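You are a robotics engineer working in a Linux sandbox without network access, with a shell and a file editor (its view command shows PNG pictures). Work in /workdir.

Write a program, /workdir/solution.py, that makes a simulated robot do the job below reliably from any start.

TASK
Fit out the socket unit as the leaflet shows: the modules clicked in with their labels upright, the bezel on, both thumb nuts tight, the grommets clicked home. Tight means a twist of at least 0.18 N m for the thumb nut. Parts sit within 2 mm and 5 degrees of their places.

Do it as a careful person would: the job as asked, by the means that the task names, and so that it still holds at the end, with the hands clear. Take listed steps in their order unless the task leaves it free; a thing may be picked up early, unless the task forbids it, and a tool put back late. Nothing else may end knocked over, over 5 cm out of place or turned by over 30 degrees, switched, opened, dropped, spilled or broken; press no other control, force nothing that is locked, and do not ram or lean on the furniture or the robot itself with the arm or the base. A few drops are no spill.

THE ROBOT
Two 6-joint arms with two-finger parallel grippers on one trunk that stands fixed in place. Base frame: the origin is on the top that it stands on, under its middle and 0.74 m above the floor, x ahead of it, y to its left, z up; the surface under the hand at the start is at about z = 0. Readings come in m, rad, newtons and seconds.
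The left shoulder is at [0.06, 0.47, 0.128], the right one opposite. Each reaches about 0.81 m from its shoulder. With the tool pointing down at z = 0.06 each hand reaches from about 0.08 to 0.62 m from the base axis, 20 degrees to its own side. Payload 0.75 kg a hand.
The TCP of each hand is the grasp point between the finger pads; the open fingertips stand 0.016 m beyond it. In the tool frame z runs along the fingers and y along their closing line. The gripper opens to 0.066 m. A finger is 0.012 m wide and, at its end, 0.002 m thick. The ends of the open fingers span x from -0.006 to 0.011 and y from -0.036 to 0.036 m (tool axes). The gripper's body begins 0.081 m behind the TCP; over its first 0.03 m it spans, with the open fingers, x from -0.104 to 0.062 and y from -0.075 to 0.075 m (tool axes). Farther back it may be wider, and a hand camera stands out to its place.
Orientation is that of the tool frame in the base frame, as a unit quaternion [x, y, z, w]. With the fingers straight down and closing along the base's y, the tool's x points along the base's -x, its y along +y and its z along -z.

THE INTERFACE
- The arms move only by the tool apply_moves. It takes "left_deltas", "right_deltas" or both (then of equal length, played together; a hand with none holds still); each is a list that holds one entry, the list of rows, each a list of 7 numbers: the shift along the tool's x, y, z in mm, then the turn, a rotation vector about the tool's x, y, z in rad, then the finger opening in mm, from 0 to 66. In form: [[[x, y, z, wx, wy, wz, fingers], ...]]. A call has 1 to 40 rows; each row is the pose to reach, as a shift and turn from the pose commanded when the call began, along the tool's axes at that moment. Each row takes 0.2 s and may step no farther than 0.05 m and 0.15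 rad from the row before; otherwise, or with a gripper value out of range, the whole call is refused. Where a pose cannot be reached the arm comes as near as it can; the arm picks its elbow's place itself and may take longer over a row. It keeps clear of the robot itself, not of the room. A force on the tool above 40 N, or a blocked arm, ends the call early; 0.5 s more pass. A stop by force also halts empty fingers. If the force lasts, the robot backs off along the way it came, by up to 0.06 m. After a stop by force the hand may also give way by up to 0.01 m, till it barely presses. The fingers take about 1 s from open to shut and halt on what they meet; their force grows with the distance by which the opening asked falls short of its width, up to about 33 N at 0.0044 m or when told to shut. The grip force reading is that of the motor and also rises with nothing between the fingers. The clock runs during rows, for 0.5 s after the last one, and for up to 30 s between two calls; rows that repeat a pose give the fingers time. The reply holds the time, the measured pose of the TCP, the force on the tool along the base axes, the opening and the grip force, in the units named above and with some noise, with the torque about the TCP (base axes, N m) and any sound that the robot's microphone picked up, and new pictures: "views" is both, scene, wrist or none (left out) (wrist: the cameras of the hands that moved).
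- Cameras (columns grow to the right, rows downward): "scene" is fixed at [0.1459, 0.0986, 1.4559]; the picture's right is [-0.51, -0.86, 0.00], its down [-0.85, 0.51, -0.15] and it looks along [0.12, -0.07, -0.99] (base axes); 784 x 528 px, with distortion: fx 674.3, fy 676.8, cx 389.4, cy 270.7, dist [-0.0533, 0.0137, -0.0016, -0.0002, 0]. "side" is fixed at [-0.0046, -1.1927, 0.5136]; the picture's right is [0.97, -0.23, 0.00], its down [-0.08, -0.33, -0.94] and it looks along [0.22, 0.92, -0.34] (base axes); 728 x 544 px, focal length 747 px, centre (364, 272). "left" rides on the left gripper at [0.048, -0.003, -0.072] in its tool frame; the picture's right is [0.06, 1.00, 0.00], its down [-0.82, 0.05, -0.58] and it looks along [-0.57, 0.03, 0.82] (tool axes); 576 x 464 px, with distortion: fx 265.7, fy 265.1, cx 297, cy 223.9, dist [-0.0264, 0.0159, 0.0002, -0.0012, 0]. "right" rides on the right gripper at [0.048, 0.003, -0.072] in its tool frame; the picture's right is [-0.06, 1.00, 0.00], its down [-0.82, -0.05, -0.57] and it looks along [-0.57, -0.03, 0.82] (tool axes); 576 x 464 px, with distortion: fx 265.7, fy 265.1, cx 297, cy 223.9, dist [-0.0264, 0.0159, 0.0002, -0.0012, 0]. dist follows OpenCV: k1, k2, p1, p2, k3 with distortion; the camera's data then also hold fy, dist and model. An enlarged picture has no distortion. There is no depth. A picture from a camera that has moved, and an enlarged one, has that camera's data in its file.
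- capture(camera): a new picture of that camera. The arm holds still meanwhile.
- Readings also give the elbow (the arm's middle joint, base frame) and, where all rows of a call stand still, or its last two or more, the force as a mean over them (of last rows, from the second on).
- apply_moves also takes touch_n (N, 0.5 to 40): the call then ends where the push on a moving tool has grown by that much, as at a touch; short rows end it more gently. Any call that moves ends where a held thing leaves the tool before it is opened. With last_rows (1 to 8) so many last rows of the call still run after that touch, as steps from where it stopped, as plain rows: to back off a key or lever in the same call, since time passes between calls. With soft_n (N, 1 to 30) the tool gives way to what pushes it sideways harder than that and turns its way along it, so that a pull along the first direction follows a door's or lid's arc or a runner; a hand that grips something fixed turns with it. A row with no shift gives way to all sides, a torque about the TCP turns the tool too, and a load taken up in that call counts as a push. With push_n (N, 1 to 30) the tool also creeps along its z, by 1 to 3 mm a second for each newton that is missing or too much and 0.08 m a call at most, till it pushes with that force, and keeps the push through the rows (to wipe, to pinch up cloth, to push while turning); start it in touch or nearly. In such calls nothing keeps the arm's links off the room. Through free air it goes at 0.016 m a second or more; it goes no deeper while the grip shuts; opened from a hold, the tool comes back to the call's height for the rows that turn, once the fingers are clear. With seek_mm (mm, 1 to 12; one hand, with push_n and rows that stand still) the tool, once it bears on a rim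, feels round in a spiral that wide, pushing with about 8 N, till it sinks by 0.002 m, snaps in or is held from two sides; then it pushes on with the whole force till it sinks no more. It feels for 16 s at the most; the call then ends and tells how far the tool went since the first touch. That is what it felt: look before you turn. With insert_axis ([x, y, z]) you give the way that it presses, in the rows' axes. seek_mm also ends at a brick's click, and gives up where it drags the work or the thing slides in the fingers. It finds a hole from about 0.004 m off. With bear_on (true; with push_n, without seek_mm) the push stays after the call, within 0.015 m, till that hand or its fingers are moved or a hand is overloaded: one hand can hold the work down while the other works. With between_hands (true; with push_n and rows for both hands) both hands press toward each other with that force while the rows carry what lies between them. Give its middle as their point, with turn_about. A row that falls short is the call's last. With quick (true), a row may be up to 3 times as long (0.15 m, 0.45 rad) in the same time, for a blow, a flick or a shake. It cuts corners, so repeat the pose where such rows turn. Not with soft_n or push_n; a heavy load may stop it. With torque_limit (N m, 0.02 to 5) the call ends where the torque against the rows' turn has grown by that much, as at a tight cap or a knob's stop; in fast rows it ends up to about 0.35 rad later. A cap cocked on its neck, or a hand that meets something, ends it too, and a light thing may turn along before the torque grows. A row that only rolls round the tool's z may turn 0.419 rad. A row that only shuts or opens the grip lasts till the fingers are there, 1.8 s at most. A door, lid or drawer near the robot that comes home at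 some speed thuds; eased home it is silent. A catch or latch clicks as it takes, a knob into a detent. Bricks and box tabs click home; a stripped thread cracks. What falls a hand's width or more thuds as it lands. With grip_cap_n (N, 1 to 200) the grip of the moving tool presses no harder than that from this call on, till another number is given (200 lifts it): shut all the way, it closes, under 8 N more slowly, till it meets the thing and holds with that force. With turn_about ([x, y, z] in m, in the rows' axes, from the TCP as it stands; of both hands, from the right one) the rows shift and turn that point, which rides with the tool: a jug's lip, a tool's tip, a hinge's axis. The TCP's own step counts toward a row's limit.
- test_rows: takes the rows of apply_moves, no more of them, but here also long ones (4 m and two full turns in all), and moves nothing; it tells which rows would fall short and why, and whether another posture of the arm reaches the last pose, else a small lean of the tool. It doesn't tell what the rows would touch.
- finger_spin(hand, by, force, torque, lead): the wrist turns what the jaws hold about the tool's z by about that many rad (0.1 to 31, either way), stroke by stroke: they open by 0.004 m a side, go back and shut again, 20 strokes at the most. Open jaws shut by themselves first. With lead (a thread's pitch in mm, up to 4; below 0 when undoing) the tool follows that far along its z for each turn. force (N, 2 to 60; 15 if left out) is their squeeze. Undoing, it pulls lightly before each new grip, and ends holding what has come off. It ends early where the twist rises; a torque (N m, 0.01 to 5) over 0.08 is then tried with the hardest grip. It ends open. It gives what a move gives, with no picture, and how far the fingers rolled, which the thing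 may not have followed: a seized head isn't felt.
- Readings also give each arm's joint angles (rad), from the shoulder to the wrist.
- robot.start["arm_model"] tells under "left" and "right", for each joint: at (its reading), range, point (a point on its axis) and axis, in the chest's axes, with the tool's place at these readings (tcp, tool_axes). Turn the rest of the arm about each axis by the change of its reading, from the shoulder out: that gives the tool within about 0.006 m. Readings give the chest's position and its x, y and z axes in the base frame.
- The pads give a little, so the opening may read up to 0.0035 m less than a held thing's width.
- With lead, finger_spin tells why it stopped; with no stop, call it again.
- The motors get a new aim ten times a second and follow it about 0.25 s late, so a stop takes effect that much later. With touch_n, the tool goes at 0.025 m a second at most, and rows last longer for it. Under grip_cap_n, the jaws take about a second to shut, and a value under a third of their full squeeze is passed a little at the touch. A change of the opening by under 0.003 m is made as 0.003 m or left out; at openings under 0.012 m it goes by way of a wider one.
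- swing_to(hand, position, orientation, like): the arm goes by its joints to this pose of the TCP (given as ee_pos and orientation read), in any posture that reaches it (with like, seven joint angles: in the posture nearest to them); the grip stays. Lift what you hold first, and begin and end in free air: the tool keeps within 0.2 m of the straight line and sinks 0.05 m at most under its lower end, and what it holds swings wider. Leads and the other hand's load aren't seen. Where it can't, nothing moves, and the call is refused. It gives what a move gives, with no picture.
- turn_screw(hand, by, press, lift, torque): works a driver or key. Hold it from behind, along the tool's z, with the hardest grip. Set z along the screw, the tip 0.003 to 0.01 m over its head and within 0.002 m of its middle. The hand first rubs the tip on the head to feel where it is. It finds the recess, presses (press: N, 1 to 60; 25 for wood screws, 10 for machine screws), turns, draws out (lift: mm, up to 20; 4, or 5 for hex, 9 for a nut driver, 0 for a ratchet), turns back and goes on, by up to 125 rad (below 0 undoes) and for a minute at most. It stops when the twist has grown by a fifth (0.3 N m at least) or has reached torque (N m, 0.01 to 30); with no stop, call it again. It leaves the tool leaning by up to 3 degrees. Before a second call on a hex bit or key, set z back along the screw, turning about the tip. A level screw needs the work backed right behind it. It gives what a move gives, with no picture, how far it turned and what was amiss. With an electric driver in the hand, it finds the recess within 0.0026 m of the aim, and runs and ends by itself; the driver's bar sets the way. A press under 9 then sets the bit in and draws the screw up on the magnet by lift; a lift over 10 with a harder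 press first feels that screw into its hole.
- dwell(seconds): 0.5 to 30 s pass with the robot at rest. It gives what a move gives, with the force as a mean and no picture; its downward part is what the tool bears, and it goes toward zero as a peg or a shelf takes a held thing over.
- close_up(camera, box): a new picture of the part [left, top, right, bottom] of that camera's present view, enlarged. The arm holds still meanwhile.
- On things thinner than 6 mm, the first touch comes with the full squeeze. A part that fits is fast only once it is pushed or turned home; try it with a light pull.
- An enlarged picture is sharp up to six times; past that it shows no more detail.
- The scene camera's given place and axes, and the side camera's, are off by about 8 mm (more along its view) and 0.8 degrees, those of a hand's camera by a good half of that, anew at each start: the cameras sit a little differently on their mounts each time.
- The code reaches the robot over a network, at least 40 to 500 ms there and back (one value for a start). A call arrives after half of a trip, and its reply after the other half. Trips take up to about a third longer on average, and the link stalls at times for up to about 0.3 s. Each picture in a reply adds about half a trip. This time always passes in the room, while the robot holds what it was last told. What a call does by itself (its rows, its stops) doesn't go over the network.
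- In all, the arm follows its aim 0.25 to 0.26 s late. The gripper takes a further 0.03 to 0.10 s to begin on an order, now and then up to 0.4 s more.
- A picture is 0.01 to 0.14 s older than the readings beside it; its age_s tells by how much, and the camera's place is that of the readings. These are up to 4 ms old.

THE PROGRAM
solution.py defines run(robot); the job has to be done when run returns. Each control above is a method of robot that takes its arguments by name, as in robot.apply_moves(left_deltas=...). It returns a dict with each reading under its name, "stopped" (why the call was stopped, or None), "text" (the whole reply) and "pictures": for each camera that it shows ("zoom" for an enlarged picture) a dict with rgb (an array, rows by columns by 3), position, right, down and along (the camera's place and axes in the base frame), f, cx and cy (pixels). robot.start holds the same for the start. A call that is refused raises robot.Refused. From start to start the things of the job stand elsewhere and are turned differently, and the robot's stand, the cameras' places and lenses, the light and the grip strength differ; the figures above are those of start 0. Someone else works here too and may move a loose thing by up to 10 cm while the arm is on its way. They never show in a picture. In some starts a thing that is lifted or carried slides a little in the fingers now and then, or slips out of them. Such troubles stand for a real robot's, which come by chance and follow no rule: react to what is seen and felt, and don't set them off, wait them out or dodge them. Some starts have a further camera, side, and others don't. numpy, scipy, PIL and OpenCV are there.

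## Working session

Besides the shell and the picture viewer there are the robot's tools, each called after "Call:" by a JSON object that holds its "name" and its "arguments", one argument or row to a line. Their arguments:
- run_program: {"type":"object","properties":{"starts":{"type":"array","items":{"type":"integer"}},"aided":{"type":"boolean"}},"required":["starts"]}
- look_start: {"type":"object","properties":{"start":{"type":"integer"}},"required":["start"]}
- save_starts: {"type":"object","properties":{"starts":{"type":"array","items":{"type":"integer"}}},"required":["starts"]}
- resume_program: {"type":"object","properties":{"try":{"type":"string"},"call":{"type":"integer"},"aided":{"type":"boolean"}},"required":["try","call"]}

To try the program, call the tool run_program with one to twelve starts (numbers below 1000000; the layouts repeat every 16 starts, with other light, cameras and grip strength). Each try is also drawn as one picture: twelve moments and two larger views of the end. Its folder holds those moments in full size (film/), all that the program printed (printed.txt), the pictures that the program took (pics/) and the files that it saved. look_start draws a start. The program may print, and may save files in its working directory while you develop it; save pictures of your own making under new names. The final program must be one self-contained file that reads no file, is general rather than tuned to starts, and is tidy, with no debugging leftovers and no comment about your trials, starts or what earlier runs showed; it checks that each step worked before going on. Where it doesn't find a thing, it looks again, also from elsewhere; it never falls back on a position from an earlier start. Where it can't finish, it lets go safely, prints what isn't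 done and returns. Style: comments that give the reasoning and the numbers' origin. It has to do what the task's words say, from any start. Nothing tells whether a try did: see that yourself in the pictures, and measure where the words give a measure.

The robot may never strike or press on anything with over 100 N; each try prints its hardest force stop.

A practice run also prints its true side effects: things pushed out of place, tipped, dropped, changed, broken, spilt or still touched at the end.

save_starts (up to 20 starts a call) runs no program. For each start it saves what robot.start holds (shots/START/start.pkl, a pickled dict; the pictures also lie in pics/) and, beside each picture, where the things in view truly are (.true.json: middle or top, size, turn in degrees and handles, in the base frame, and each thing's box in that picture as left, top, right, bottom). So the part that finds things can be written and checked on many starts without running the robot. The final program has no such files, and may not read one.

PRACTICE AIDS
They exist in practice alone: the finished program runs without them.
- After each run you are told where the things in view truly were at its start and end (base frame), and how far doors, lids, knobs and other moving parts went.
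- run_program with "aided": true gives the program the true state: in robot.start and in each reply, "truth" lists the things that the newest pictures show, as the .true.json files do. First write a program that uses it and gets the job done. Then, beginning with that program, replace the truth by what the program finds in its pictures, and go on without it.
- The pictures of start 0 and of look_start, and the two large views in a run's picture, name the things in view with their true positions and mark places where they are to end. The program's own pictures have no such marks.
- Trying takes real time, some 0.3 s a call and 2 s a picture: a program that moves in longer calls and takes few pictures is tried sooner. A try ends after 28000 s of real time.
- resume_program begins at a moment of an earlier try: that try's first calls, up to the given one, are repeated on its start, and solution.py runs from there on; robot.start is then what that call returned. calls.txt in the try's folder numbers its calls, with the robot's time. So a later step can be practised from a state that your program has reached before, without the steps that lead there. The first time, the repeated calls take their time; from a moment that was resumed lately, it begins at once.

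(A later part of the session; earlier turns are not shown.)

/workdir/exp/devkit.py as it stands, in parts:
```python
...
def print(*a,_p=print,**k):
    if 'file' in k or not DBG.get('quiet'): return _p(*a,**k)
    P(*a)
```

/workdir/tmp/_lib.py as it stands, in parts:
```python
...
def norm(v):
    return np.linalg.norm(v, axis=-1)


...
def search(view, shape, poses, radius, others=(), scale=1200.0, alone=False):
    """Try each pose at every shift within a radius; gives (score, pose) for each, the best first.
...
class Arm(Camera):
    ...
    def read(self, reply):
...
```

View /workdir/tmp/m.png

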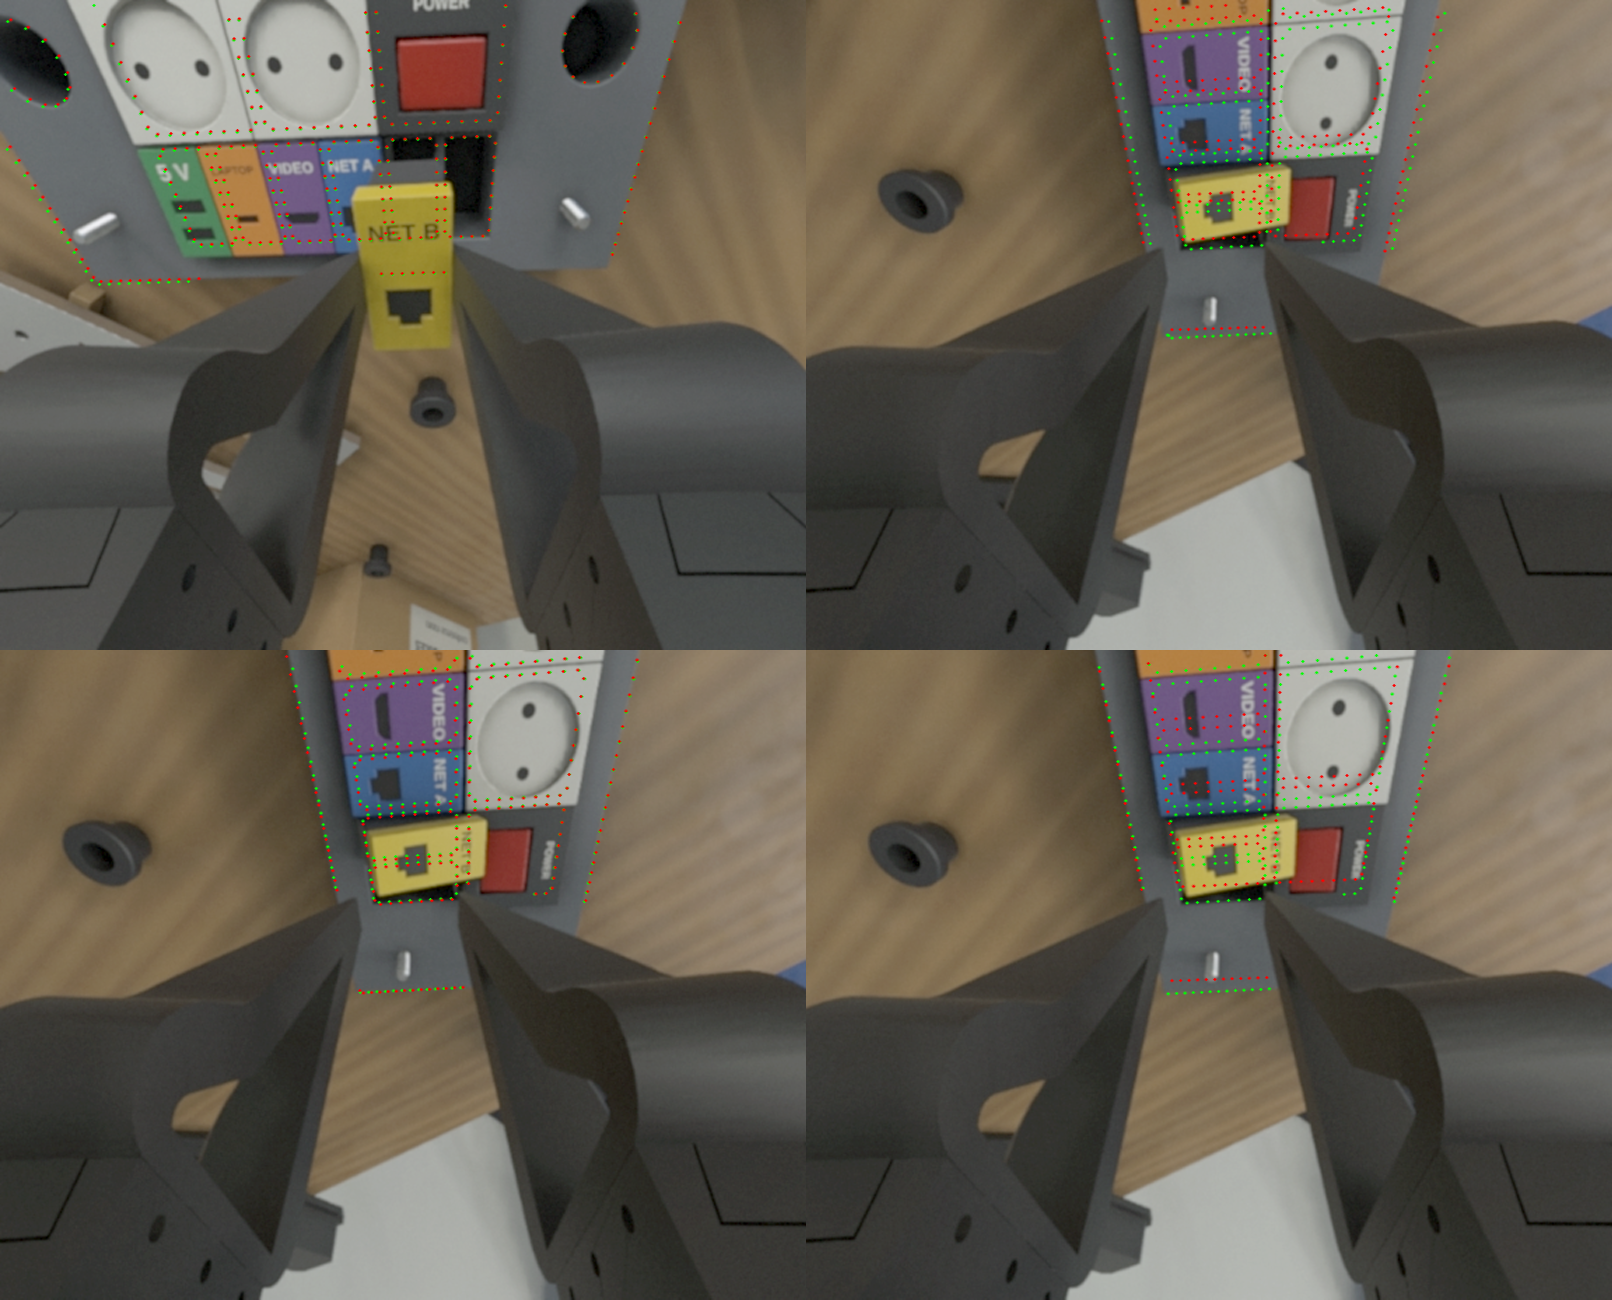

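```bash
cd /workdir; cat > tmp/ins.py <<'E'
import re,glob,sys,numpy as np,collections
D=collections.defaultdict(list)
for f in sorted(glob.glob('runs/%s_*/out.txt'%sys.argv[1])):
    L=open(f,errors='ignore').read().split('\n'); cur=None
    for l in L:
        m=re.match(r'(.*) (left|right) (-?\d+) (-?\d+) (\d) None',l)
        if m: cur=dict(f=f[5:16],name=m.group(1),g=m.groups()[2:],ins=[],ev=[]); k=cur['name']; k='small' if 'module' in k and not re.search('mains|switch',k) else 'big' if 'module' in k else k.split()[-1]; D[k].append(cur); continue
        if cur is None: continue
        m=re.match(r'\s+\d+ inspect (\S+) \[(.*)\]',l)
        if m: cur['ins'].append((float(m.group(1)),np.array(m.group(2).split(),float)))
        m=re.match(r'\s+(lower \S+|seek) \[(.*?)\]',l)
        if m: cur['ev'].append((m.group(1),np.array(m.group(2).split(),float)[:3].round(1).tolist()))
        m=re.match(r'\s+in (\S+)',l)
        if m: cur['in']=float(m.group(1)); cur=None
        if l.startswith('Trying'): cur=None
for k,v in D.items():
    print(k,len(v),'seeks',sum(any(e[0]=='seek' for e in c['ev']) for c in v),'in:',np.percentile([c['in'] for c in v if 'in' in c],[0,25,50,75,90,97,100]).round(1))
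    for c in v:
        jump=[round(float(np.linalg.norm(g[3:])),1) for s,g in c['ins']]
        if (any(e[0]=='seek' for e in c['ev']) and k!='nut') or max(jump or [0])>2.5: print('  ',c['f'],c['name'][:10],*c['g'],jump,[s for s,g in c['ins']][:2],[e[1] for e in c['ev'] if e[0]=='seek'],round(c.get('in',99),1))
E
python tmp/ins.py 042
```

```text
big 36 seeks 13 in: [10.8 12.4 13.6 14.4 16.6 17.7 19.6]
   042_start79 switch mod 0 0 1 [1.4, 1.1, 0.7, 0.9, 0.4] [0.65, 0.74] [[0.1, 2.1, 8.1]] 10.8
   042_start81 switch mod 0 -22 0 [0.9, 0.2, 0.0, 0.6, 0.7] [0.67, 0.71] [[0.5, -0.2, 11.2]] 11.8
   042_start82 first main 0 0 0 [0.6, 0.3, 0.2, 0.4] [0.69, 0.72] [[-1.4, -0.3, 18.6]] 12.9
   042_start82 second mai 0 -12 0 [0.6, 0.2, 0.0, 0.2, 0.1] [0.66, 0.75] [[0.2, -0.8, 16.6]] 12.8
   042_start83 second mai 90 0 1 [0.3, 0.3, 0.0, 0.3] [0.69, 0.78] [[0.6, 0.6, 17.0]] 17.1
   042_start84 switch mod 0 0 1 [1.5, 0.8, 0.2, 0.5] [0.65, 0.74] [[1.0, 1.0, 12.8]] 13.3
   042_start85 first main 0 -32 0 [0.1, 0.4, 0.0, 1.4] [0.72, 0.76] [[-0.2, 0.1, 16.9]] 19.6
   042_start87 second mai 0 0 0 [0.3, 0.2, 0.2, 0.2] [0.73, 0.74] [[0.2, -0.4, 17.2]] 11.9
   042_start87 switch mod 90 0 1 [0.9, 0.5, 0.2, 0.4] [0.73, 0.74] [[-0.4, 0.4, 10.5]] 10.9
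   042_start89 second mai 0 0 0 [0.7, 0.4, 0.6, 0.1] [0.56, 0.7] [[-0.6, 1.8, 17.2]] 17.7
   042_start89 switch mod 90 0 0 [1.2, 0.4, 0.4, 3.1] [0.61, 0.68] [[1.1, 0.8, 11.3]] 13.5
   042_start91 second mai 0 0 0 [0.1, 0.0, 0.1, 0.3] [0.71, 0.75] [[0.3, 0.4, 17.6]] 12.3
   042_start91 switch mod 0 0 0 [0.7, 0.8, 0.1, 0.6] [0.69, 0.76] [[-0.0, 0.4, 10.8]] 10.9
small 70 seeks 20 in: [11.  12.7 13.6 14.8 16.3 23.  29.4]
   042_start79 laptop mod 90 0 0 [0.4, 0.5, 1.0, 2.0, 0.8] [0.56, 0.67] [[-1.9, -0.5, 20.5]] 19.6
   042_start79 video modu 90 0 0 [0.9, 0.3, 1.0, 0.6] [0.69, 0.75] [[-0.7, -0.4, 11.7]] 11.8
   042_start79 blue netwo 90 0 0 [1.2, 4.4, 1.7, 1.9, 2.2, 0.3, 18.6] [0.58, 0.66] [[-7.5, -0.1, 21.9]] 29.4
   042_start79 blue netwo 90 0 0 [0.9, 0.9, 0.6, 14.7] [0.6, 0.74] [] 25.9
   042_start80 laptop mod 90 0 1 [0.9, 0.3, 1.2, 0.9] [0.54, 0.67] [[-1.3, -2.2, 20.4]] 16.8
   042_start80 video modu 0 0 1 [0.8, 0.9, 0.5, 0.8] [0.66, 0.76] [[0.7, 0.9, 11.1]] 12.0
   042_start80 yellow net 90 0 1 [4.7, 0.6, 0.6, 1.3] [0.54, 0.67] [[-3.4, -4.4, 25.0]] 23.2
   042_start82 charging m 90 0 1 [1.0, 0.5, 0.3, 1.2] [0.6, 0.75] [[0.0, 0.6, 13.7]] 13.5
   042_start82 laptop mod 0 0 0 [0.9, 0.5, 0.3, 1.6] [0.69, 0.76] [[0.2, -0.2, 10.4]] 11.0
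   042_start82 blue netwo 0 0 0 [2.0, 1.4, 0.6, 1.7] [0.67, 0.75] [[0.7, -0.4, 10.6]] 11.2
   042_start83 laptop mod 90 0 0 [1.0, 0.8, 0.1, 0.2] [0.75, 0.74] [[0.0, 0.0, 10.9]] 11.3
   042_start84 yellow net 0 0 0 [0.2, 0.5, 1.1, 3.0] [0.66, 0.8] [[-0.0, 1.9, 17.8]] 15.5
   042_start85 audio modu 0 0 0 [0.5, 0.2, 1.0, 2.6] [0.78, 0.76] [[0.2, -0.2, 18.0]] 16.4
   042_start86 laptop mod 0 0 1 [1.6, 1.3, 0.4, 0.2, 0.1, 3.0] [0.67, 0.78] [] 15.5
   042_start86 blue netwo 90 0 0 [0.4, 0.3, 1.0, 1.0, 2.3] [0.67, 0.7] [[-0.2, -0.5, 11.8]] 13.8
   042_start86 yellow net 0 0 1 [1.3, 1.0, 0.3, 2.9] [0.59, 0.79] [] 13.5
   042_start88 yellow net 90 0 0 [1.9, 2.7, 0.4, 0.5] [0.6, 0.76] [[0.3, 0.5, 11.8]] 12.6
   042_start89 video modu 0 0 0 [0.8, 0.2, 0.1, 3.5] [0.58, 0.73] [[-0.8, -1.1, 17.0]] 17.1
   042_start89 blue netwo 90 0 0 [0.7, 0.9, 0.1, 1.3] [0.78, 0.81] [[-1.0, -0.9, 11.0]] 11.6
   042_start89 yellow net 90 0 0 [0.8, 0.6, 0.4, 0.9] [0.79, 0.76] [[-1.5, 0.0, 12.4]] 12.9
   042_start91 blue netwo 90 0 0 [1.3, 1.0, 0.1, 1.8] [0.6, 0.69] [[-0.4, -0.8, 11.3]] 12.7
   042_start91 yellow net 0 0 0 [0.8, 0.4, 1.4, 0.9] [0.69, 0.75] [[1.1, -0.0, 12.2]] 12.8
   042_start91 audio modu 90 0 0 [1.3, 0.5, 0.6, 0.1, 0.9] [0.64, 0.72] [[-0.7, -0.4, 12.3]] 12.7
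bezel 14 seeks 4 in: [ 6.2  7.7  8.4 10.  16.5 17.1 17.2]
   042_start83 bezel 0 0 0 [0.2, 0.1, 0.2, 0.5] [0.75, 0.77] [[0.3, -1.8, 5.4]] 7.4
   042_start85 bezel 0 0 1 [0.2, 0.1, 0.1, 2.7] [0.76, 0.7] [[1.5, -4.4, 8.9]] 17.2
   042_start85 bezel 0 0 1 [1.4, 1.7, 0.1] [0.6, 0.65] [[7.2, -6.6, 18.1]] 99
   042_start85 bezel 0 0 1 [0.4, 0.1, 0.1] [0.7, 0.71] [[1.1, 1.7, 17.6]] 99
nut 22 seeks 22 in: [1.7 6.  6.2 7.4 8.  8.7 9.2]
   042_start81 first thum 0 0 1 [0.2, 0.2, 0.1, 3.4] [0.75, 0.8] [[0.7, -0.8, 3.9]] 6.1
   042_start85 first thum 0 0 0 [0.4, 0.2, 0.4, 2.8] [0.72, 0.75] [[-1.4, 0.4, 6.6]] 7.5
   042_start87 first thum 0 0 1 [0.6, 0.2, 0.4, 4.3] [0.64, 0.71] [[-0.4, -0.6, 5.2]] 6.2
   042_start89 first thum 0 0 0 [0.7, 0.4, 0.4, 9.1] [0.63, 0.77] [[1.4, -0.0, 6.4]] 9.2
   042_start91 second thu 0 0 1 [0.3, 0.1, 0.6, 6.0] [0.63, 0.7] [[1.4, -1.2, 7.2]] 8.0
grommet 20 seeks 1 in: [ 3.  10.5 10.9 11.5 11.8 12.1 12.3]
   042_start87 second gro 0 0 1 [0.5, 0.3, 0.1, 0.5] [0.7, 0.75] [[1.5, -0.0, 2.1]] 3.0
```

```bash
cd /workdir; cat src/g_bench.py src/h_plan.py
```

```text
# ---------------------------------------------------------------- finding things

LOW = 14 * MM       # about the height of a loose part's middle
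NEAR = 0.6          # the hands' cameras see things from nearer than this, the scene camera from farther
SCORE = operator.itemgetter(0)
TABLE = np.stack(np.meshgrid(np.arange(-0.1, 0.68, 0.004), np.arange(-0.68, 0.68, 0.004), [LOW],
                             indexing="ij"), axis=-1)[:, :, 0]
SURE = 0.53         # a fit's rating is above 0.6 on the thing itself, and below 0.4 on others


def likely_places(view, kind, ground, others):
    """Places on a grid that stand out by the kind's colour, the likeliest first."""
    colours = sample(view.rgb, view.project(ground))
    share, wood = (colour_map(colours, name) * (view.margin(ground) > 0) for name in (kind.colour, "wood"))
    # What is on the table has wood round it, unless it lies on one of the low things there.
    backing = np.maximum(2 * cv2.blur(wood, (25, 25)), ground[..., 2] > 0.02) * (ground[..., 2] < 0.09)
    response = (cv2.blur(share, (5, 5)) - cv2.blur(share, (21, 21))) * np.minimum(backing, 1)
    places = []
    for _ in range(60):
        row, column = np.unravel_index(response.argmax(), response.shape)
        if response[row, column] < 0.08 or len(places) == 5:
            break
        clear = view.clear(ground[row, column][None], [*view.blockers, *others], -5 * MM)[0]
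        places += [ground[row, column]] if clear else []
        cv2.circle(response, (int(column), int(row)), 8 if clear else 4, 0, -1)
    return places


def fit_near(view, thing, poses, radius, others, tries=3):
    """The best fit of a thing near one of these poses: its rating and its pose."""
    shape = thing.shape
    size = norm(shape.corners - shape.middle).max()
    middle = carry(poses[0], shape.middle)
    scale, small, near = np.clip(60 / size, 600, 1800), size < 0.05, view.depth(middle) < NEAR
    alone = small and middle[2] < 0.04
    others = [planes for planes in others if view.hides(planes, middle, size + radius)]
    found = [T for _, T in search(view, shape, poses, radius, others, scale, alone)[:tries]]
    # Edges that lie close together can be mixed up, so narrower rounds from other distances follow.
    starts = [(T, 2) for T in found] + [(shift(depth * MM * view.pose[:3, 2]) @ T, 1)
                                        for T in found[:1] for depth in (0, -3, 3)]
    best = (0.0, poses[0])
    for k, (T, width) in enumerate(starts):
        if k >= len(found) and not 0.35 < best[0] < 0.75:
            break
        if near and thing.kind.askew(T):
            fit = refine([view], shape, T, doubt([8] * 3, [15] * 3), None, others, np.geomspace(2 * width, 0.2, 9) * MM)
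        else:
            # It rests on the table, so only a camera's errors make it seem tilted or at another height.
            # From afar, the size of a small thing tells next to nothing about its height.
            tilt, rise = 0.2 if small else 0.6, 0.2 if small and not near else 3
            fit = refine([view], shape, T, doubt([5, 5, rise], [tilt, tilt, 5]), thing.kind.rested(T), others,
                         np.geomspace(width, 0.2, 5) * MM)
        best = max(best, (rating(view, shape, fit, others, scale, alone), fit.pose), key=SCORE)
    return best


def fit_lying(view, thing, place, others):
    """A part near a place of the grid, in any of its ways to rest or, seen from close by, askew."""
    kind, best = thing.kind, (0.0, None)
    for rest in kind.rests if place[2] < 0.02 else ():
        poses = [shift(*place[:2], 0) @ T for T in kind.headings(rest, 10)]
        best = max(best, fit_near(view, thing, poses, 0.028, others), key=SCORE)
    if best[0] < 0.68 and view.depth(place) < NEAR:
        # With so many poses to choose from, a wrong one fits better too.
        score, pose = fit_near(view, thing, [shift(place - Z * LOW) @ T for T in kind.tumbled()], 0.02, others, 8)
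        if abs(carry(pose, thing.shape.middle)[2] - place[2]) < 0.03:
            best = max(best, (score - 0.08, pose), key=SCORE)
    return best


def swivelled(thing, pose, angles):
    """A pose turned by each of some angles (degrees) about the upright through the thing's middle."""
    middle = carry(pose, thing.shape.middle)
    return [shift(middle) @ turn(Z * a * DEG) @ shift(-middle) @ pose for a in angles]


def fit_anywhere(view, thing, middle, radius, others=()):
    """A large thing, looked for at all headings within a radius of a point."""
    poses = [shift(*middle, 0) @ T for T in thing.kind.headings(thing.kind.rests[0], 5)]
    poses = [T for T in poses if view.shows(thing.shape, T, thing.shape.points).sum() > 0.3 * len(thing.shape.points)]
    found = search(view, thing.shape, poses, radius, scale=300) if poses else []
    return max((fit_near(view, thing, swivelled(thing, T, (0, -3, 3)), 0.025, others) for _, T in found[:4]),
               key=SCORE, default=(0.0, None))


class Bench:
    """What is known of the table, and the moves and looks that keep it up to date."""

    def __init__(self, robot):
        self.robot = robot
        self.scene = Camera(robot, "scene")
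        self.arms = [Arm(robot, "left"), Arm(robot, "right")]
        self.housing = Thing("housing", HOUSING)
        self.parts = parts_list()
        self.bezel = next(part for part in self.parts if part.kind is BEZEL)
        self.scenery = []
        self.ends = [0.55, -0.55]

    def loose(self):
        """The things that lie on the table by themselves."""
        held = [arm.load for arm in self.arms]
        return [self.housing] + [part for part in self.parts if part.lift is None and part not in held]

    def known(self, but=None):
        return [thing for thing in self.loose() + self.scenery if thing.pose is not None and thing is not but]

    def solids(self, but=None):
        return [planes for thing in self.known(but) for planes in thing.solids()]

    def assembly(self, but=None):
        """The shape of the housing with all that has been put into it."""
        shape = HOUSING.shape
        for part in self.parts:
            if part.lift is not None and part is not but:
                shape = shape.joined(part.shape, raised(part.seat, part.lift), painted=part is self.bezel)
        return shape

    def relief(self, but=None):
        prisms = [carry(thing.pose, prism) for thing in self.known(but) for prism in thing.shape.prisms]
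        # Walls may stand at the table's ends, so the hands stay near the span of the shoulders and the parts.
        ys = [thing.middle()[1] for thing in self.loose() if thing.pose is not None]
        self.ends = max([self.ends[0]] + [y + 0.1 for y in ys]), min([self.ends[1]] + [y - 0.1 for y in ys])
        return Relief(STAND + prisms, *self.ends)

    def way_out(self, part):
        """The shift that takes a part out from under the fitted bezel, which juts out by up to 6 mm."""
        corners = carry(inv(self.housing.pose) @ part.pose, part.shape.corners)
        under = BEZEL.shape.corners.max(axis=0)[:2] + 2 * MM - np.abs(corners[:, :2]).min(axis=0)
        if self.bezel.lift is None or corners[:, 2].mean() > 0 or under.min() < 0:
            return np.eye(4)
        return shift(self.housing.pose[:3, under.argmin()] * np.sign(corners[0, under.argmin()]) * 6 * MM)

    # ------------------------------------------------------------ travel

    def travel(self, arm, T):
        """Take the tool to T by the lowest of several ways that clears everything, load included."""
        for other in self.arms:
            if other is not arm:
                self.park(other)
        self.route(arm, arm.joints(T))

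    def route(self, arm, goal):
        if arm.adrift:
            arm.swing(arm.q)
        relief = self.relief()
        points, ranks = hand_points(round(max(arm.opening, arm.asked) / MM))
        if arm.load:
            load = carry(arm.hold, np.vstack([outline(prism, 12 * MM) for prism in arm.load.shape.prisms]))
            points, ranks = np.vstack([points, load]), np.r_[ranks, np.full(len(load), 2)]

        def lifted(q, height):
            T = raised(arm.chain.pose(q + arm.offsets), height)
            for _ in range(12):         # higher up the reach is shorter, so draw in till it is enough
                if reachable(arm, arm.joints(T)):
                    return arm.joints(T)
                T[:2, 3] += (hub[:2, 3] - T[:2, 3]) * 0.15
            return q

        hub = shift(0.3, 0.5 * arm.chain.shoulder[1], 0.22) @ DOWN
        ways = [[]] + [[lifted(arm.q, h), lifted(goal, h)] for h in (0.03, 0.06, 0.1, 0.16)]
        # A turn of the wrist that sweeps too near something is made over the middle of the arm's own side.
        ways += [[way[0], *(np.r_[arm.joints(hub)[:5], q[5]] for q in way), way[1]] for way in ways[2:]]
        best = None
        for way in ways:
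            stops = [arm.q, *way, goal]
            legs = [way_between(a, b) for a, b in zip(stops, stops[1:])]
            path = np.vstack(legs)
            poses = arm.chain.pose(np.stack([(np.vstack([arm.q, path[:-1]]) + path) / 2, path], axis=1) + arm.offsets)
            # Near its ends and straight above them a way may be tight; between, it has to keep wide margins.
            ends = np.minimum(norm(path - arm.q), norm(path - goal)) < 0.12
            between = ~ends
            if way:
                ends[-len(legs[-1]):], between[-len(legs[-1]):] = True, False
                ends[:len(legs[0]) - 1] = between[:len(legs[0])] = False       # nothing is safer than going up
            spare = min(relief.spare(poses[chosen].reshape(-1, 4, 4), points, margins).min(initial=1)
                        for chosen, margins in ((ends, 0), (between, ranks + 1)))
            if best is None or spare > best[0]:
                best = (spare, path)
            if spare > 0.008:
                break
        if best[0] < -0.02:
            raise Mishap(f"the {arm.name} arm has no clear way")
        arm.follow(best[1])

    def parking(self, arm):
        """High over its own base, an arm hides nothing and is out of the other one's way."""
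        return arm.joints(shift(0.21, 0.96 * arm.chain.shoulder[1], 0.33) @ DOWN)

    def park(self, arm):
        if norm(arm.q - self.parking(arm)) > 0.2:
            self.route(arm, self.parking(arm))

    # ------------------------------------------------------------ looking

    def overview(self, points=None):
        view = self.scene.look(points)
        view.blockers = [planes for arm in self.arms for planes in arm.shadow()]
        return view

    def spot(self, thing, wide, look, ground=TABLE):
        """Look for a thing in a wide view, and check the likeliest places in enlarged ones."""
        others = self.solids(thing)
        if thing.kind in (HOUSING, BEZEL):
            score, pose = fit_anywhere(wide, thing, (0.28, 0.0), 0.38)
            if score > SURE - 0.05:
                score, pose = fit_near(look(thing.around(0.02, pose)), thing, [pose], 0.01, others)
            thing.pose = pose if score > SURE else None
            if thing.pose is not None and thing is self.bezel and self.housing.pose is not None:
                # From afar its height can't be told; if it has fallen onto the housing, it lies on the caps.
                if norm(gap(self.housing.pose, pose)[:2]) < 0.09:
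                    sight = wide.pose[:3, 3] - pose[:3, 3]
                    thing.pose = shift(sight * (HOUSING_TOP + 2 * CAP - pose[2, 3]) / sight[2]) @ pose
            return
        best, solids = SURE, others + STAND_SOLIDS
        for place in likely_places(wide, thing.kind, ground, solids):
            score, pose = fit_lying(look(cube(place, 0.045)), thing, place, others)
            if score > best and thing.has_room(pose, solids):
                best, thing.pose = score, pose
            if best > 0.62:
                return

    def look_at(self, target, worth):
        """Bring a hand's camera to the best of some postures that face a point; worth rates a View."""
        relief = self.relief()
        options = [(arm, q) for arm in self.arms if not arm.load for q in lookouts(arm, target, relief, 300, 0.6)[:15]]
        if not options:
            raise Mishap("no hand can look there")
        arm, q = max(options, key=lambda option: worth(option[0].frame(option[1])))
        arm.asked = WIDE
        self.travel(arm, arm.chain.pose(q + arm.offsets))
        return arm

    def second_look(self, thing, eye):
        """What only looks like the thing from one side doesn't seem to be at the same place from another."""
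        others, points = self.solids(thing), carry(thing.pose, thing.shape.points)
        arm = self.look_at(thing.middle(), lambda view: view.open_to(points, others).mean()
                           + 4 * min(norm(view.pose[:3, 3] - eye), 0.12))
        score, pose = fit_near(arm.look(thing.around(0.015)), thing, [thing.pose], 0.008, others)
        return score > SURE + 0.03 and norm(gap(thing.pose, pose)[:3]) < 12 * MM

    def hunt(self, thing):
        """Look with the hands' cameras: first round where it was last, and where the scene camera can't see."""
        solids, ground = self.solids() + STAND_SOLIDS, self.relief().drape(TABLE)
        points = ground[::3, ::3].reshape(-1, 3)
        points = points[(points[:, 2] < 0.09) & (points[:, 0] > -0.03)]
        shades = solids + [planes for arm in self.arms for planes in arm.shadow()]
        hidden = ~self.scene.frame().clear(points, shades, -12 * MM)
        hopes = (0.3 + hidden) / (1 + (norm((points - thing.last)[:, :2]) / 0.07) ** 3)
        for _ in range(16):
            target = points[hopes.argmax()]
            near = np.flatnonzero(norm(points - target) < 0.16)
            with contextlib.suppress(Mishap):
                arm = self.look_at(target, lambda view: hopes[near] @ view.open_to(points[near], solids))
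                hopes[near[arm.frame().open_to(points[near], solids)]] *= 0.15
                self.spot(thing, arm.look(), arm.look, ground)
                if thing.pose is not None and self.second_look(thing, arm.frame().pose[:3, 3]):
                    return
            hopes[norm(points - target) < 0.02] *= 0.3
            thing.pose = None

    def find(self, needed):
        """Look from above for all things whose places aren't known, and hunt for those that are needed."""
        # Large things come first and dark ones last, when the modules' dark bodies are accounted for.
        missing = sorted((thing for thing in self.loose() if thing.pose is None),
                         key=lambda thing: (thing.kind not in (HOUSING, BEZEL), thing.kind.colour == "dark"))
        if missing:
            for arm in self.arms:
                self.park(arm)
            wide = self.overview()
            for thing in missing:
                self.spot(thing, wide, self.overview)
                thing.watched = thing.pose is not None
        for thing in missing:
            if thing.pose is None and thing in needed:
                self.hunt(thing)

    def undisturbed(self):
        """Whether all that the scene camera can see is still in its place; what isn't counts as lost."""
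        wide, calm = self.overview(), True
        for thing in self.loose():
            if not thing.watched:
                continue
            shape, others = thing.shape, self.solids(thing)
            around = carry(thing.pose, (shape.points - shape.middle) * 1.3 + shape.middle)
            if wide.open_to(around).mean() < 0.9:
                continue
            if fit_near(wide, thing, [thing.pose], 0.012, others)[0] < SURE:
                view = self.overview(thing.around(0.02))
                if fit_near(view, thing, swivelled(thing, thing.pose, (0, -5, 5)), 0.012, others)[0] < SURE - 0.05:
                    thing.lose()
                    calm = False
        return calm

    # ------------------------------------------------------------ getting ready

    def survey(self):
        """Find the housing and what stands round the work, calibrate on the housing, find the parts."""
        for arm in self.arms:
            arm.swing(self.parking(arm))
        wide = self.overview()
        self.spot(self.housing, wide, self.overview)
        if self.housing.pose is None:
            raise Mishap("the housing wasn't found")
        self.map_scenery(wide)
        self.calibrate()
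        # The scene camera's error is what makes the housing seem to be elsewhere.
        view = self.overview(self.housing.around(0.04))
        lever = np.eye(6)
        lever[:3, 3:] = np.cross(np.eye(3), self.housing.pose[:3, 3] - view.pose[:3, 3]).T
        _, pose = fit_near(view, self.housing, swivelled(self.housing, self.housing.pose, (0, -2, 2)), 0.04, ())
        seen = refine([view], HOUSING.shape, pose, lever @ doubt([8, 8, 12], [0.6] * 3) @ lever.T, self.housing.pose)
        self.scene.fix = self.housing.pose @ inv(seen.pose)
        self.map_scenery(self.overview())
        self.housing.watched = True
        self.find(self.parts)
        if self.bezel.pose is not None:
            self.scenery.append(Thing("bezel rest", REST))
            self.scenery[-1].pose = level(self.bezel.pose, 14 * MM)

    def map_scenery(self, wide):
        """The leaflet and the two cartons along the table's far side."""
        self.scenery = []
        for kind, middle in ((LEAFLET, (0.62, 0.0)), (CARTON, (0.62, 0.4)), (CARTON, (0.62, -0.4))):
            thing = Thing("scenery", kind)
            score, thing.pose = fit_anywhere(wide, thing, middle, 0.25)
            self.scenery += [thing] if score > 0.45 else []

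    def calibrate(self):
        """The hands truly lie up to 7 degrees from where they are read; the housing serves as a gauge."""
        sightings = {arm: [] for arm in self.arms}
        shape, housing = HOUSING.shape, level(self.housing.pose, HOUSING_TOP)

        def sight(arm, view, sure):
            fit = sight_housing(view, shape, housing, sure)
            fit.pose = inv(view.pose) @ fit.pose
            return [(view, fit)] if fit.support > 0.45 else []

        for arm in self.arms:
            for q in viewpoints(arm, housing, self.relief(), 9):
                sure = len(sightings[arm]) > 1
                with contextlib.suppress(Mishap):       # a picture from near there does as well
                    self.travel(arm, arm.chain.pose(q + arm.offsets))
                sightings[arm] += sight(arm, arm.look(carry(housing, shape.corners * 1.1) if sure else None), sure)
                if sightings[arm]:
                    housing, _ = solve_calibration(sightings, housing)
            self.park(arm)
        # The first pictures were read with poor knowledge, so all are read again, and odd ones left out.
        for arm in self.arms:
            views, sightings[arm] = [view for view, _ in sightings[arm]], []
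            for view in views:
                view.pose = arm.chain.pose(view.q + arm.offsets) @ arm.mount
                view.blockers = placed(view.pose @ inv(arm.mount), map(planes_of, finger_prisms(arm.opening)))
                sightings[arm] += sight(arm, view, True)
        housing, misses = solve_calibration(sightings, housing)
        sightings = {arm: [s for s, miss in zip(sightings[arm], misses[arm]) if miss < 2.5] for arm in self.arms}
        self.housing.pose, misses = solve_calibration(sightings, housing)
        self.misses = misses


# ---------------------------------------------------------------- which hand, which grasp, by which way

HOVER = 55 * MM             # over a grasp, so that the fingertips and their load pass over all loose parts
GAPE = 14 * MM              # how much wider than a part the fingers open round it
REGRASP = 3.0               # the cost of setting a part down to take it anew; an awkward grasp costs 1 to 2
TIGHT = 8.0                 # the cost of a pose that doesn't keep the usual margins


def awkwardness(arm, relief, tools, opening):
    """A cost for each of some poses of the tool: infinite where the arm can't come down to it."""
    q = arm.joints(tools)
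    costs = np.full(len(tools), np.inf)
    able = np.flatnonzero(reachable(arm, q) & reachable(arm, arm.joints(raised(tools, HOVER))))
    points, ranks = hand_points(round(min(opening, WIDE) / MM))
    for chunk in np.array_split(able, 1 + len(able) // 500):
        chunk = chunk[relief.spare(tools[chunk], points, 0) > 0]
        spare = relief.spare(tools[chunk], points, ranks)
        cramped = relief.spare(tools[chunk], points, ranks + 1) < np.minimum(spare, 0.01) - 0.014
        _, _, elbow, forearm, bend, roll = q[chunk].T
        costs[chunk] = (0.6 * (1 + tools[chunk, 2, 2]) + 0.8 * cramped + np.clip(0.5 - spare / 0.008, 0, 0.5)
                        + TIGHT * (spare < 0)
                        + 0.15 * forearm ** 2 + 0.02 * roll ** 2 + 2 * np.maximum(np.abs(roll) - 2.7, 0)
                        + 2 * np.maximum(0.9 - elbow, 0) + 2 * np.maximum(elbow - 2.7, 0)
                        + 2 * np.maximum(0.6 - bend, 0))
    return costs


class Plan:
    """The cheapest way to bring a part to its seat, if need be by free spots where it is taken anew.

    A module that lies on its side has to be stood up in that way, and a part that the housing's
    nearer arm can't reach is passed on. Tables of costs run over poses, arms and grasps.
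    """

    def __init__(self, bench, part):
        self.arms, self.part, self.kind = bench.arms, part, part.kind
        self.relief, self.housing, self.out = bench.relief(but=part), bench.housing.pose, bench.way_out(part)

    def costs(self, poses, grasps, same, gape=GAPE, slant=0.2):
        """The table of costs, and for each entry which of the turns in `same` gives it."""
        tools = np.array(poses)[:, None, None] @ np.array(same)[:, None] @ np.array([g.pose for g in grasps])
        # The fingers close level, and the hand comes from at least 25 degrees above the table.
        fair = (np.abs(tools[..., 2, 1]) < slant) & (tools[..., 2, 2] < -0.42)
        widths = np.array([g.width for g in grasps])
        table = np.full((len(self.arms), *fair.shape), np.inf)
        for (arm, costs), width in itertools.product(zip(self.arms, table), set(widths)):
            chosen = fair & (widths == width)
            if chosen.any():
                costs[chosen] = awkwardness(arm, self.relief, tools[chosen], width + gape)
        table += [grasp.cost for grasp in grasps]
        return np.swapaxes(table.min(axis=2), 0, 1), np.swapaxes(table.argmin(axis=2), 0, 1)

    def seats(self):
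        """While its face hasn't been read, a part may as well be the other way round."""
        same = self.kind.same
        return same if self.part.read or len(same) > 1 else [np.eye(4), turn(Z * np.pi)]

    def finishing(self, grasps):
        """The cost of fitting it from each grasp; it is let go before the fingers meet its neighbours."""
        lift = min(18 * MM, self.kind.entry - 5 * MM)
        costs, which = self.costs([raised(self.housing @ self.part.seat, lift)], grasps, self.seats(), 8 * MM)
        lean = np.abs([g.lean for g in grasps])
        return np.where(lean > (0 if self.kind is NUT else 32), np.inf, costs[0] + lean / 25), which[0]

    def spots(self, rests):
        """Poses on the table with free room round them."""
        size = norm((self.part.shape.corners - self.part.shape.middle)[:, :2]).max()
        places = np.array([shift(x, y, 0.01) for x in np.arange(0.1, 0.52, 0.05) for y in np.arange(-0.4, 0.41, 0.05)])
        disc = np.vstack([drum(2 * size / MM * share, 0, 0)[:24] for share in (0.3, 0.6, 0.8, 1)])
        bases = np.min([norm(places[:, :2, 3] - arm.chain.shoulder[:2]) for arm in self.arms], axis=0)
        places = places[(self.relief.spare(places, disc, -1) > 0) & (bases > 0.24)]
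        return [raised(place, -0.01) @ turn(Z * angle * DEG) @ rest for place in places for rest in rests
                for angle in range(0, 1 if self.kind.period == 1 and abs(rest[2, 2]) > 0.9 else 360, 30)]

    def outlooks(self):
        """Ever fuller answers to what is left to pay from each grasp and from each spot."""
        held = self.finishing(self.kind.grasps)[0]
        yield held, [], np.zeros(0)
        for rests in (self.kind.rests[:1], self.kind.rests):
            spots = self.spots(rests)
            if spots:
                costs = self.costs(spots, self.kind.grasps, self.kind.same)[0]
                # The arms are best known near the housing, and the way on from there is short.
                costs += 1.5 * norm(np.array(spots)[:, :2, 3] - self.housing[:2, 3])[:, None, None]
                for _ in range(3):
                    lying = REGRASP + (costs + held).min(axis=(1, 2))
                    held = np.minimum(held, (costs + lying[:, None, None]).min(axis=0))
                yield held, spots, lying

    def taking(self):
        """The arm, the grasp, and the tool's pose in the part's frame, with which to take the part, or None."""
        pose, grasps = self.out @ self.kind.settled(self.part.pose), self.kind.grasps
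        slant = 0.75 if self.kind.askew(pose) else 0.3
        costs, which = (table[0] for table in self.costs([pose], grasps, self.kind.same, GAPE, slant))
        for (held, _, _), good in zip(self.outlooks(), (REGRASP, 2 * REGRASP, 1e3)):
            total = costs + held + [[self.part.tried[arm, grasp] for grasp in grasps] for arm in self.arms]
            for a, g in zip(*np.unravel_index(np.argsort(total, axis=None)[:40], total.shape)):
                way = self.kind.same[which[a, g]] @ grasps[g].pose
                if total[a, g] < good and self.arms[a].allows(raised(pose @ way, -3 * MM), grasps[g].width + GAPE):
                    return self.arms[a], grasps[g], way
        return None

    def bringing(self, arm):
        """Where the arm is to bring what it holds: a turn of its seat, or else None and a spot.

        Where nothing else will do, the spot is the one from which it was taken.
        """
        grasp, a = copy.copy(arm.grasp), self.arms.index(arm)
        grasp.pose = inv(arm.hold)
        direct, which = (table[a, 0] for table in self.finishing([grasp]))
        direct = direct if self.part.read else np.inf
        for _, spots, lying in self.outlooks() if direct > REGRASP else ():
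            if spots:
                # The hold as seen may be some millimetres deeper than the one planned.
                above = raised(np.array(spots), 4 * MM)
                costs, turns = (table[:, a, 0] for table in self.costs(above, [grasp], self.kind.same))
                k = (costs + lying).argmin()
                if costs[k] + lying[k] < direct:
                    return None, spots[k] @ self.kind.same[turns[k]]
                if direct < np.inf:
                    break
        return (self.kind.same[which], None) if direct < np.inf else (None, self.part.pose)
```

```bash
cd /workdir; sed -n '/^def swivelled/,/^def calibrate/p' src/f_cal.py | head -80; grep -n "^def \|^class \|^[A-Z_, ]* = " src/f_cal.py; cat tmp/replay_all.txt
```

```text
6:STAND = ([drum(102, 0, 38), drum(74, 0, 95, -8)]
10:STAND_SOLIDS = [planes_of(prism) for prism in STAND]
13:class Relief:
15:    MARGINS = (2, 3, 7, 12, 24)     # mm: at a pinch; for fingertips, fingers, the hand's body; with room to spare
16:    CORNER, SIZE = np.array([-400, -800]), (1300, 1600)
49:def hand_points(opening):
63:def reachable(arm, q):
73:USUAL_ERRORS = np.array([.02, .007, .007, .05, .04, .06, .004, .004, .006, .007, .007, .007])
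76:def lookouts(arm, target, relief, count, steepness):
80:        R = turn(np.r_[RANDOM.normal(0, 0.35, 2), 0]) @ turn(Z * RANDOM.uniform(-np.pi, np.pi)) @ DOWN
90:def viewpoints(arm, housing, relief, count):
110:def sight_housing(view, shape, housing, sure):
124:def solve_calibration(sightings, housing):
```

```bash
cd /workdir; ps aux | grep replay | head -3; cat tmp/replay_all.txt; cat > tmp/pr.py <<'E'
import re,glob,sys,numpy as np,collections
D=collections.defaultdict(list)
for f in sorted(glob.glob('runs/%s_*/out.txt'%sys.argv[1])):
    seg=[]
    for l in open(f,errors='ignore'):
        m=re.match(r'\s+proud \[(.*)\]',l)
        if m: a=np.array(m.group(1).split(),float).reshape(-1,2); seg.append(tuple(a[a[:,0].argmax()]))
        m=re.match(r'== (.*) (True|False)',l)
        if m:
            k=m.group(1); k='small' if 'module' in k and not re.search('mains|switch',k) else k.split()[-2] if 'module' in k else k.split()[-1]
            if m.group(2)=='True': D[k]+=seg
            seg=[]
for k,v in D.items():
    v=np.array(v); print(k,len(v),np.percentile(v[:,0],[0,3,10,50,100]).round(2),np.percentile(v[:,1],[0,10,50,90,100]).round(1))
E
python tmp/pr.py 042; python tmp/pr.py 036; for r in 85 86 89 91; do echo "-- $r"; grep -n "^==\|Trying" runs/042_start$r/out.txt | cut -c1-110; done
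```

```text
agent     9995  0.0  0.1   5260  4188 ?        S    22:06   0:00 bash tmp/replay_all.sh
agent    10093  0.0  0.0   7696  3144 ?        S    22:07   0:00 timeout 900 python tmp/replay.py runs/042_start81 tmp/src_042
runs/042_start79 919 919 584
mains 24 [0.52 0.55 0.62 0.76 0.81] [11.  11.8 13.  19.5 20.5]
switch 12 [0.58 0.61 0.66 0.72 0.76] [ 9.7 10.2 11.8 13.2 13.8]
small 67 [0.7  0.75 0.77 0.83 0.85] [10.6 11.2 12.6 14.6 18.6]
bezel 22 [0.46 0.49 0.82 0.83 0.84] [-0.2 -0.2  0.   0.3 15.7]
nut 41 [0.71 0.71 0.73 0.76 0.79] [-1.6 -0.7  2.   6.9  8.2]
grommet 23 [0.68 0.7  0.72 0.76 0.8 ] [-0.4  1.   1.8  3.   7. ]
mains 20 [0.59 0.62 0.66 0.77 0.82] [10.6 11.3 12.6 20.4 21.1]
switch 10 [0.63 0.64 0.67 0.7  0.75] [10.5 10.9 13.  14.6 16.4]
small 59 [0.6  0.62 0.74 0.82 0.85] [ 9.9 11.  12.1 14.1 16.7]
bezel 18 [0.77 0.78 0.81 0.83 0.84] [-0.4 -0.3  0.1  0.3  0.5]
nut 34 [0.7  0.71 0.72 0.75 0.78] [-0.9 -0.1  2.4  6.7  7. ]
grommet 16 [0.69 0.69 0.72 0.76 0.79] [1.  1.1 1.8 3.1 3.3]
-- 85
25:== survey call 100 t=214 wall=319 cpu=51 [[2.3, 0.9, 1.7, 0.9, 2.4, 1.1], [0.9, 1.5, 1.5, 1.8, 2.2, 1.6, 2.
58:== first mains module True call 151 t=351 wall=368 cpu=55
90:== second mains module True call 205 t=449 wall=421 cpu=59
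136:== switch module True call 267 t=543 wall=496 cpu=69
183:== charging module True call 351 t=676 wall=612 cpu=86
186:Trying anew: the laptop module isn't where it was.
228:== laptop module True call 426 t=800 wall=718 cpu=106
274:== video module True call 517 t=961 wall=833 cpu=123
321:== blue network module True call 611 t=1109 wall=938 cpu=141
361:== yellow network module True call 675 t=1203 wall=999 cpu=148
401:== audio module True call 743 t=1307 wall=1073 cpu=155
421:Trying anew: the bezel has caught on its way in.
433:Trying anew: the bezel met the rim of its place.
445:Trying anew: the bezel met the rim of its place.
499:== bezel True call 881 t=1494 wall=1215 cpu=170
503:Trying anew: the right arm was stopped: stopped in row 5 (right hand): the held thing left the tool; the c
539:Trying anew: the right arm was stopped: stopped in row 7 (right hand): the force on the tool passed its li
550:== first thumb nut True call 1017 t=1714 wall=1358 cpu=180
587:== second thumb nut True call 1116 t=1869 wall=1460 cpu=185
614:== first grommet True call 1156 t=1929 wall=1494 cpu=190
642:== second grommet True call 1204 t=2016 wall=1535 cpu=196
-- 86
31:== survey call 103 t=237 wall=330 cpu=50 [[0.7, 0.9, 1.6, 0.7, 0.7, 0.8, 0.8, 1.1, 1.1], [0.9, 0.5, 0.8, 0.
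64:== first mains module True call 151 t=339 wall=371 cpu=55
95:== second mains module True call 204 t=406 wall=412 cpu=59
130:== switch module True call 252 t=496 wall=472 cpu=70
169:== charging module True call 331 t=629 wall=565 cpu=80
172:Trying anew: the laptop module isn't where it was.
219:== laptop module True call 430 t=808 wall=703 cpu=101
264:== video module True call 520 t=979 wall=810 cpu=115
307:== blue network module True call 606 t=1135 wall=903 cpu=125
346:== yellow network module True call 670 t=1226 wall=958 cpu=131
391:== audio module True call 759 t=1365 wall=1050 cpu=146
421:== bezel True call 802 t=1424 wall=1094 cpu=151
469:== first thumb nut True call 937 t=1687 wall=1259 cpu=162
506:== second thumb nut True call 1034 t=1868 wall=1386 cpu=169
533:== first grommet True call 1075 t=1930 wall=1425 cpu=176
560:== second grommet True call 1119 t=2012 wall=1467 cpu=181
-- 89
30:== survey call 102 t=235 wall=278 cpu=45 [[0.8, 1.2, 1.5, 0.8, 0.8, 0.7, 1.1, 1.8, 0.9], [1.0, 1.3, 0.8, 0.
66:== first mains module True call 151 t=334 wall=342 cpu=52
98:== second mains module True call 199 t=403 wall=387 cpu=56
134:== switch module True call 250 t=509 wall=468 cpu=69
174:== charging module True call 324 t=644 wall=551 cpu=78
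220:== laptop module True call 416 t=819 wall=673 cpu=94
228:Trying anew: the left arm fell short of its goal.
272:== video module True call 503 t=958 wall=771 cpu=108
315:== blue network module True call 586 t=1095 wall=867 cpu=118
355:== yellow network module True call 656 t=1205 wall=935 cpu=126
399:== audio module True call 737 t=1336 wall=1020 cpu=137
431:== bezel True call 796 t=1424 wall=1069 cpu=143
459:Trying anew: the first thumb nut has caught on its way in.
492:== first thumb nut True call 939 t=1704 wall=1269 cpu=159
529:== second thumb nut True call 1044 t=1887 wall=1399 cpu=166
557:== first grommet True call 1092 t=1953 wall=1441 cpu=171
584:== second grommet True call 1141 t=2035 wall=1485 cpu=176
-- 91
129:== survey call 444 t=1405 wall=1493 cpu=480 [[0.6, 1.3, 0.5, 0.8, 1.5, 0.8, 0.9, 2.3], [0.7, 0.6, 0.9, 1.9
161:== first mains module True call 491 t=1496 wall=1526 cpu=484
205:== second mains module True call 580 t=1714 wall=1621 cpu=517
239:== switch module True call 623 t=1789 wall=1651 cpu=521
281:== charging module True call 702 t=1955 wall=1709 cpu=528
320:== laptop module True call 778 t=2108 wall=1766 cpu=532
359:== video module True call 845 t=2234 wall=1819 cpu=538
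411:== blue network module True call 942 t=2441 wall=1912 cpu=558
456:== yellow network module True call 1037 t=2630 wall=1994 cpu=569
498:== audio module True call 1117 t=2789 wall=2074 cpu=576
528:== bezel True call 1153 t=2840 wall=2101 cpu=580
575:== first thumb nut True call 1286 t=3106 wall=2253 cpu=588
612:== second thumb nut True call 1381 t=3316 wall=2381 cpu=594
640:== first grommet True call 1431 t=3401 wall=2423 cpu=598
667:== second grommet True call 1470 t=3472 wall=2462 cpu=605
```

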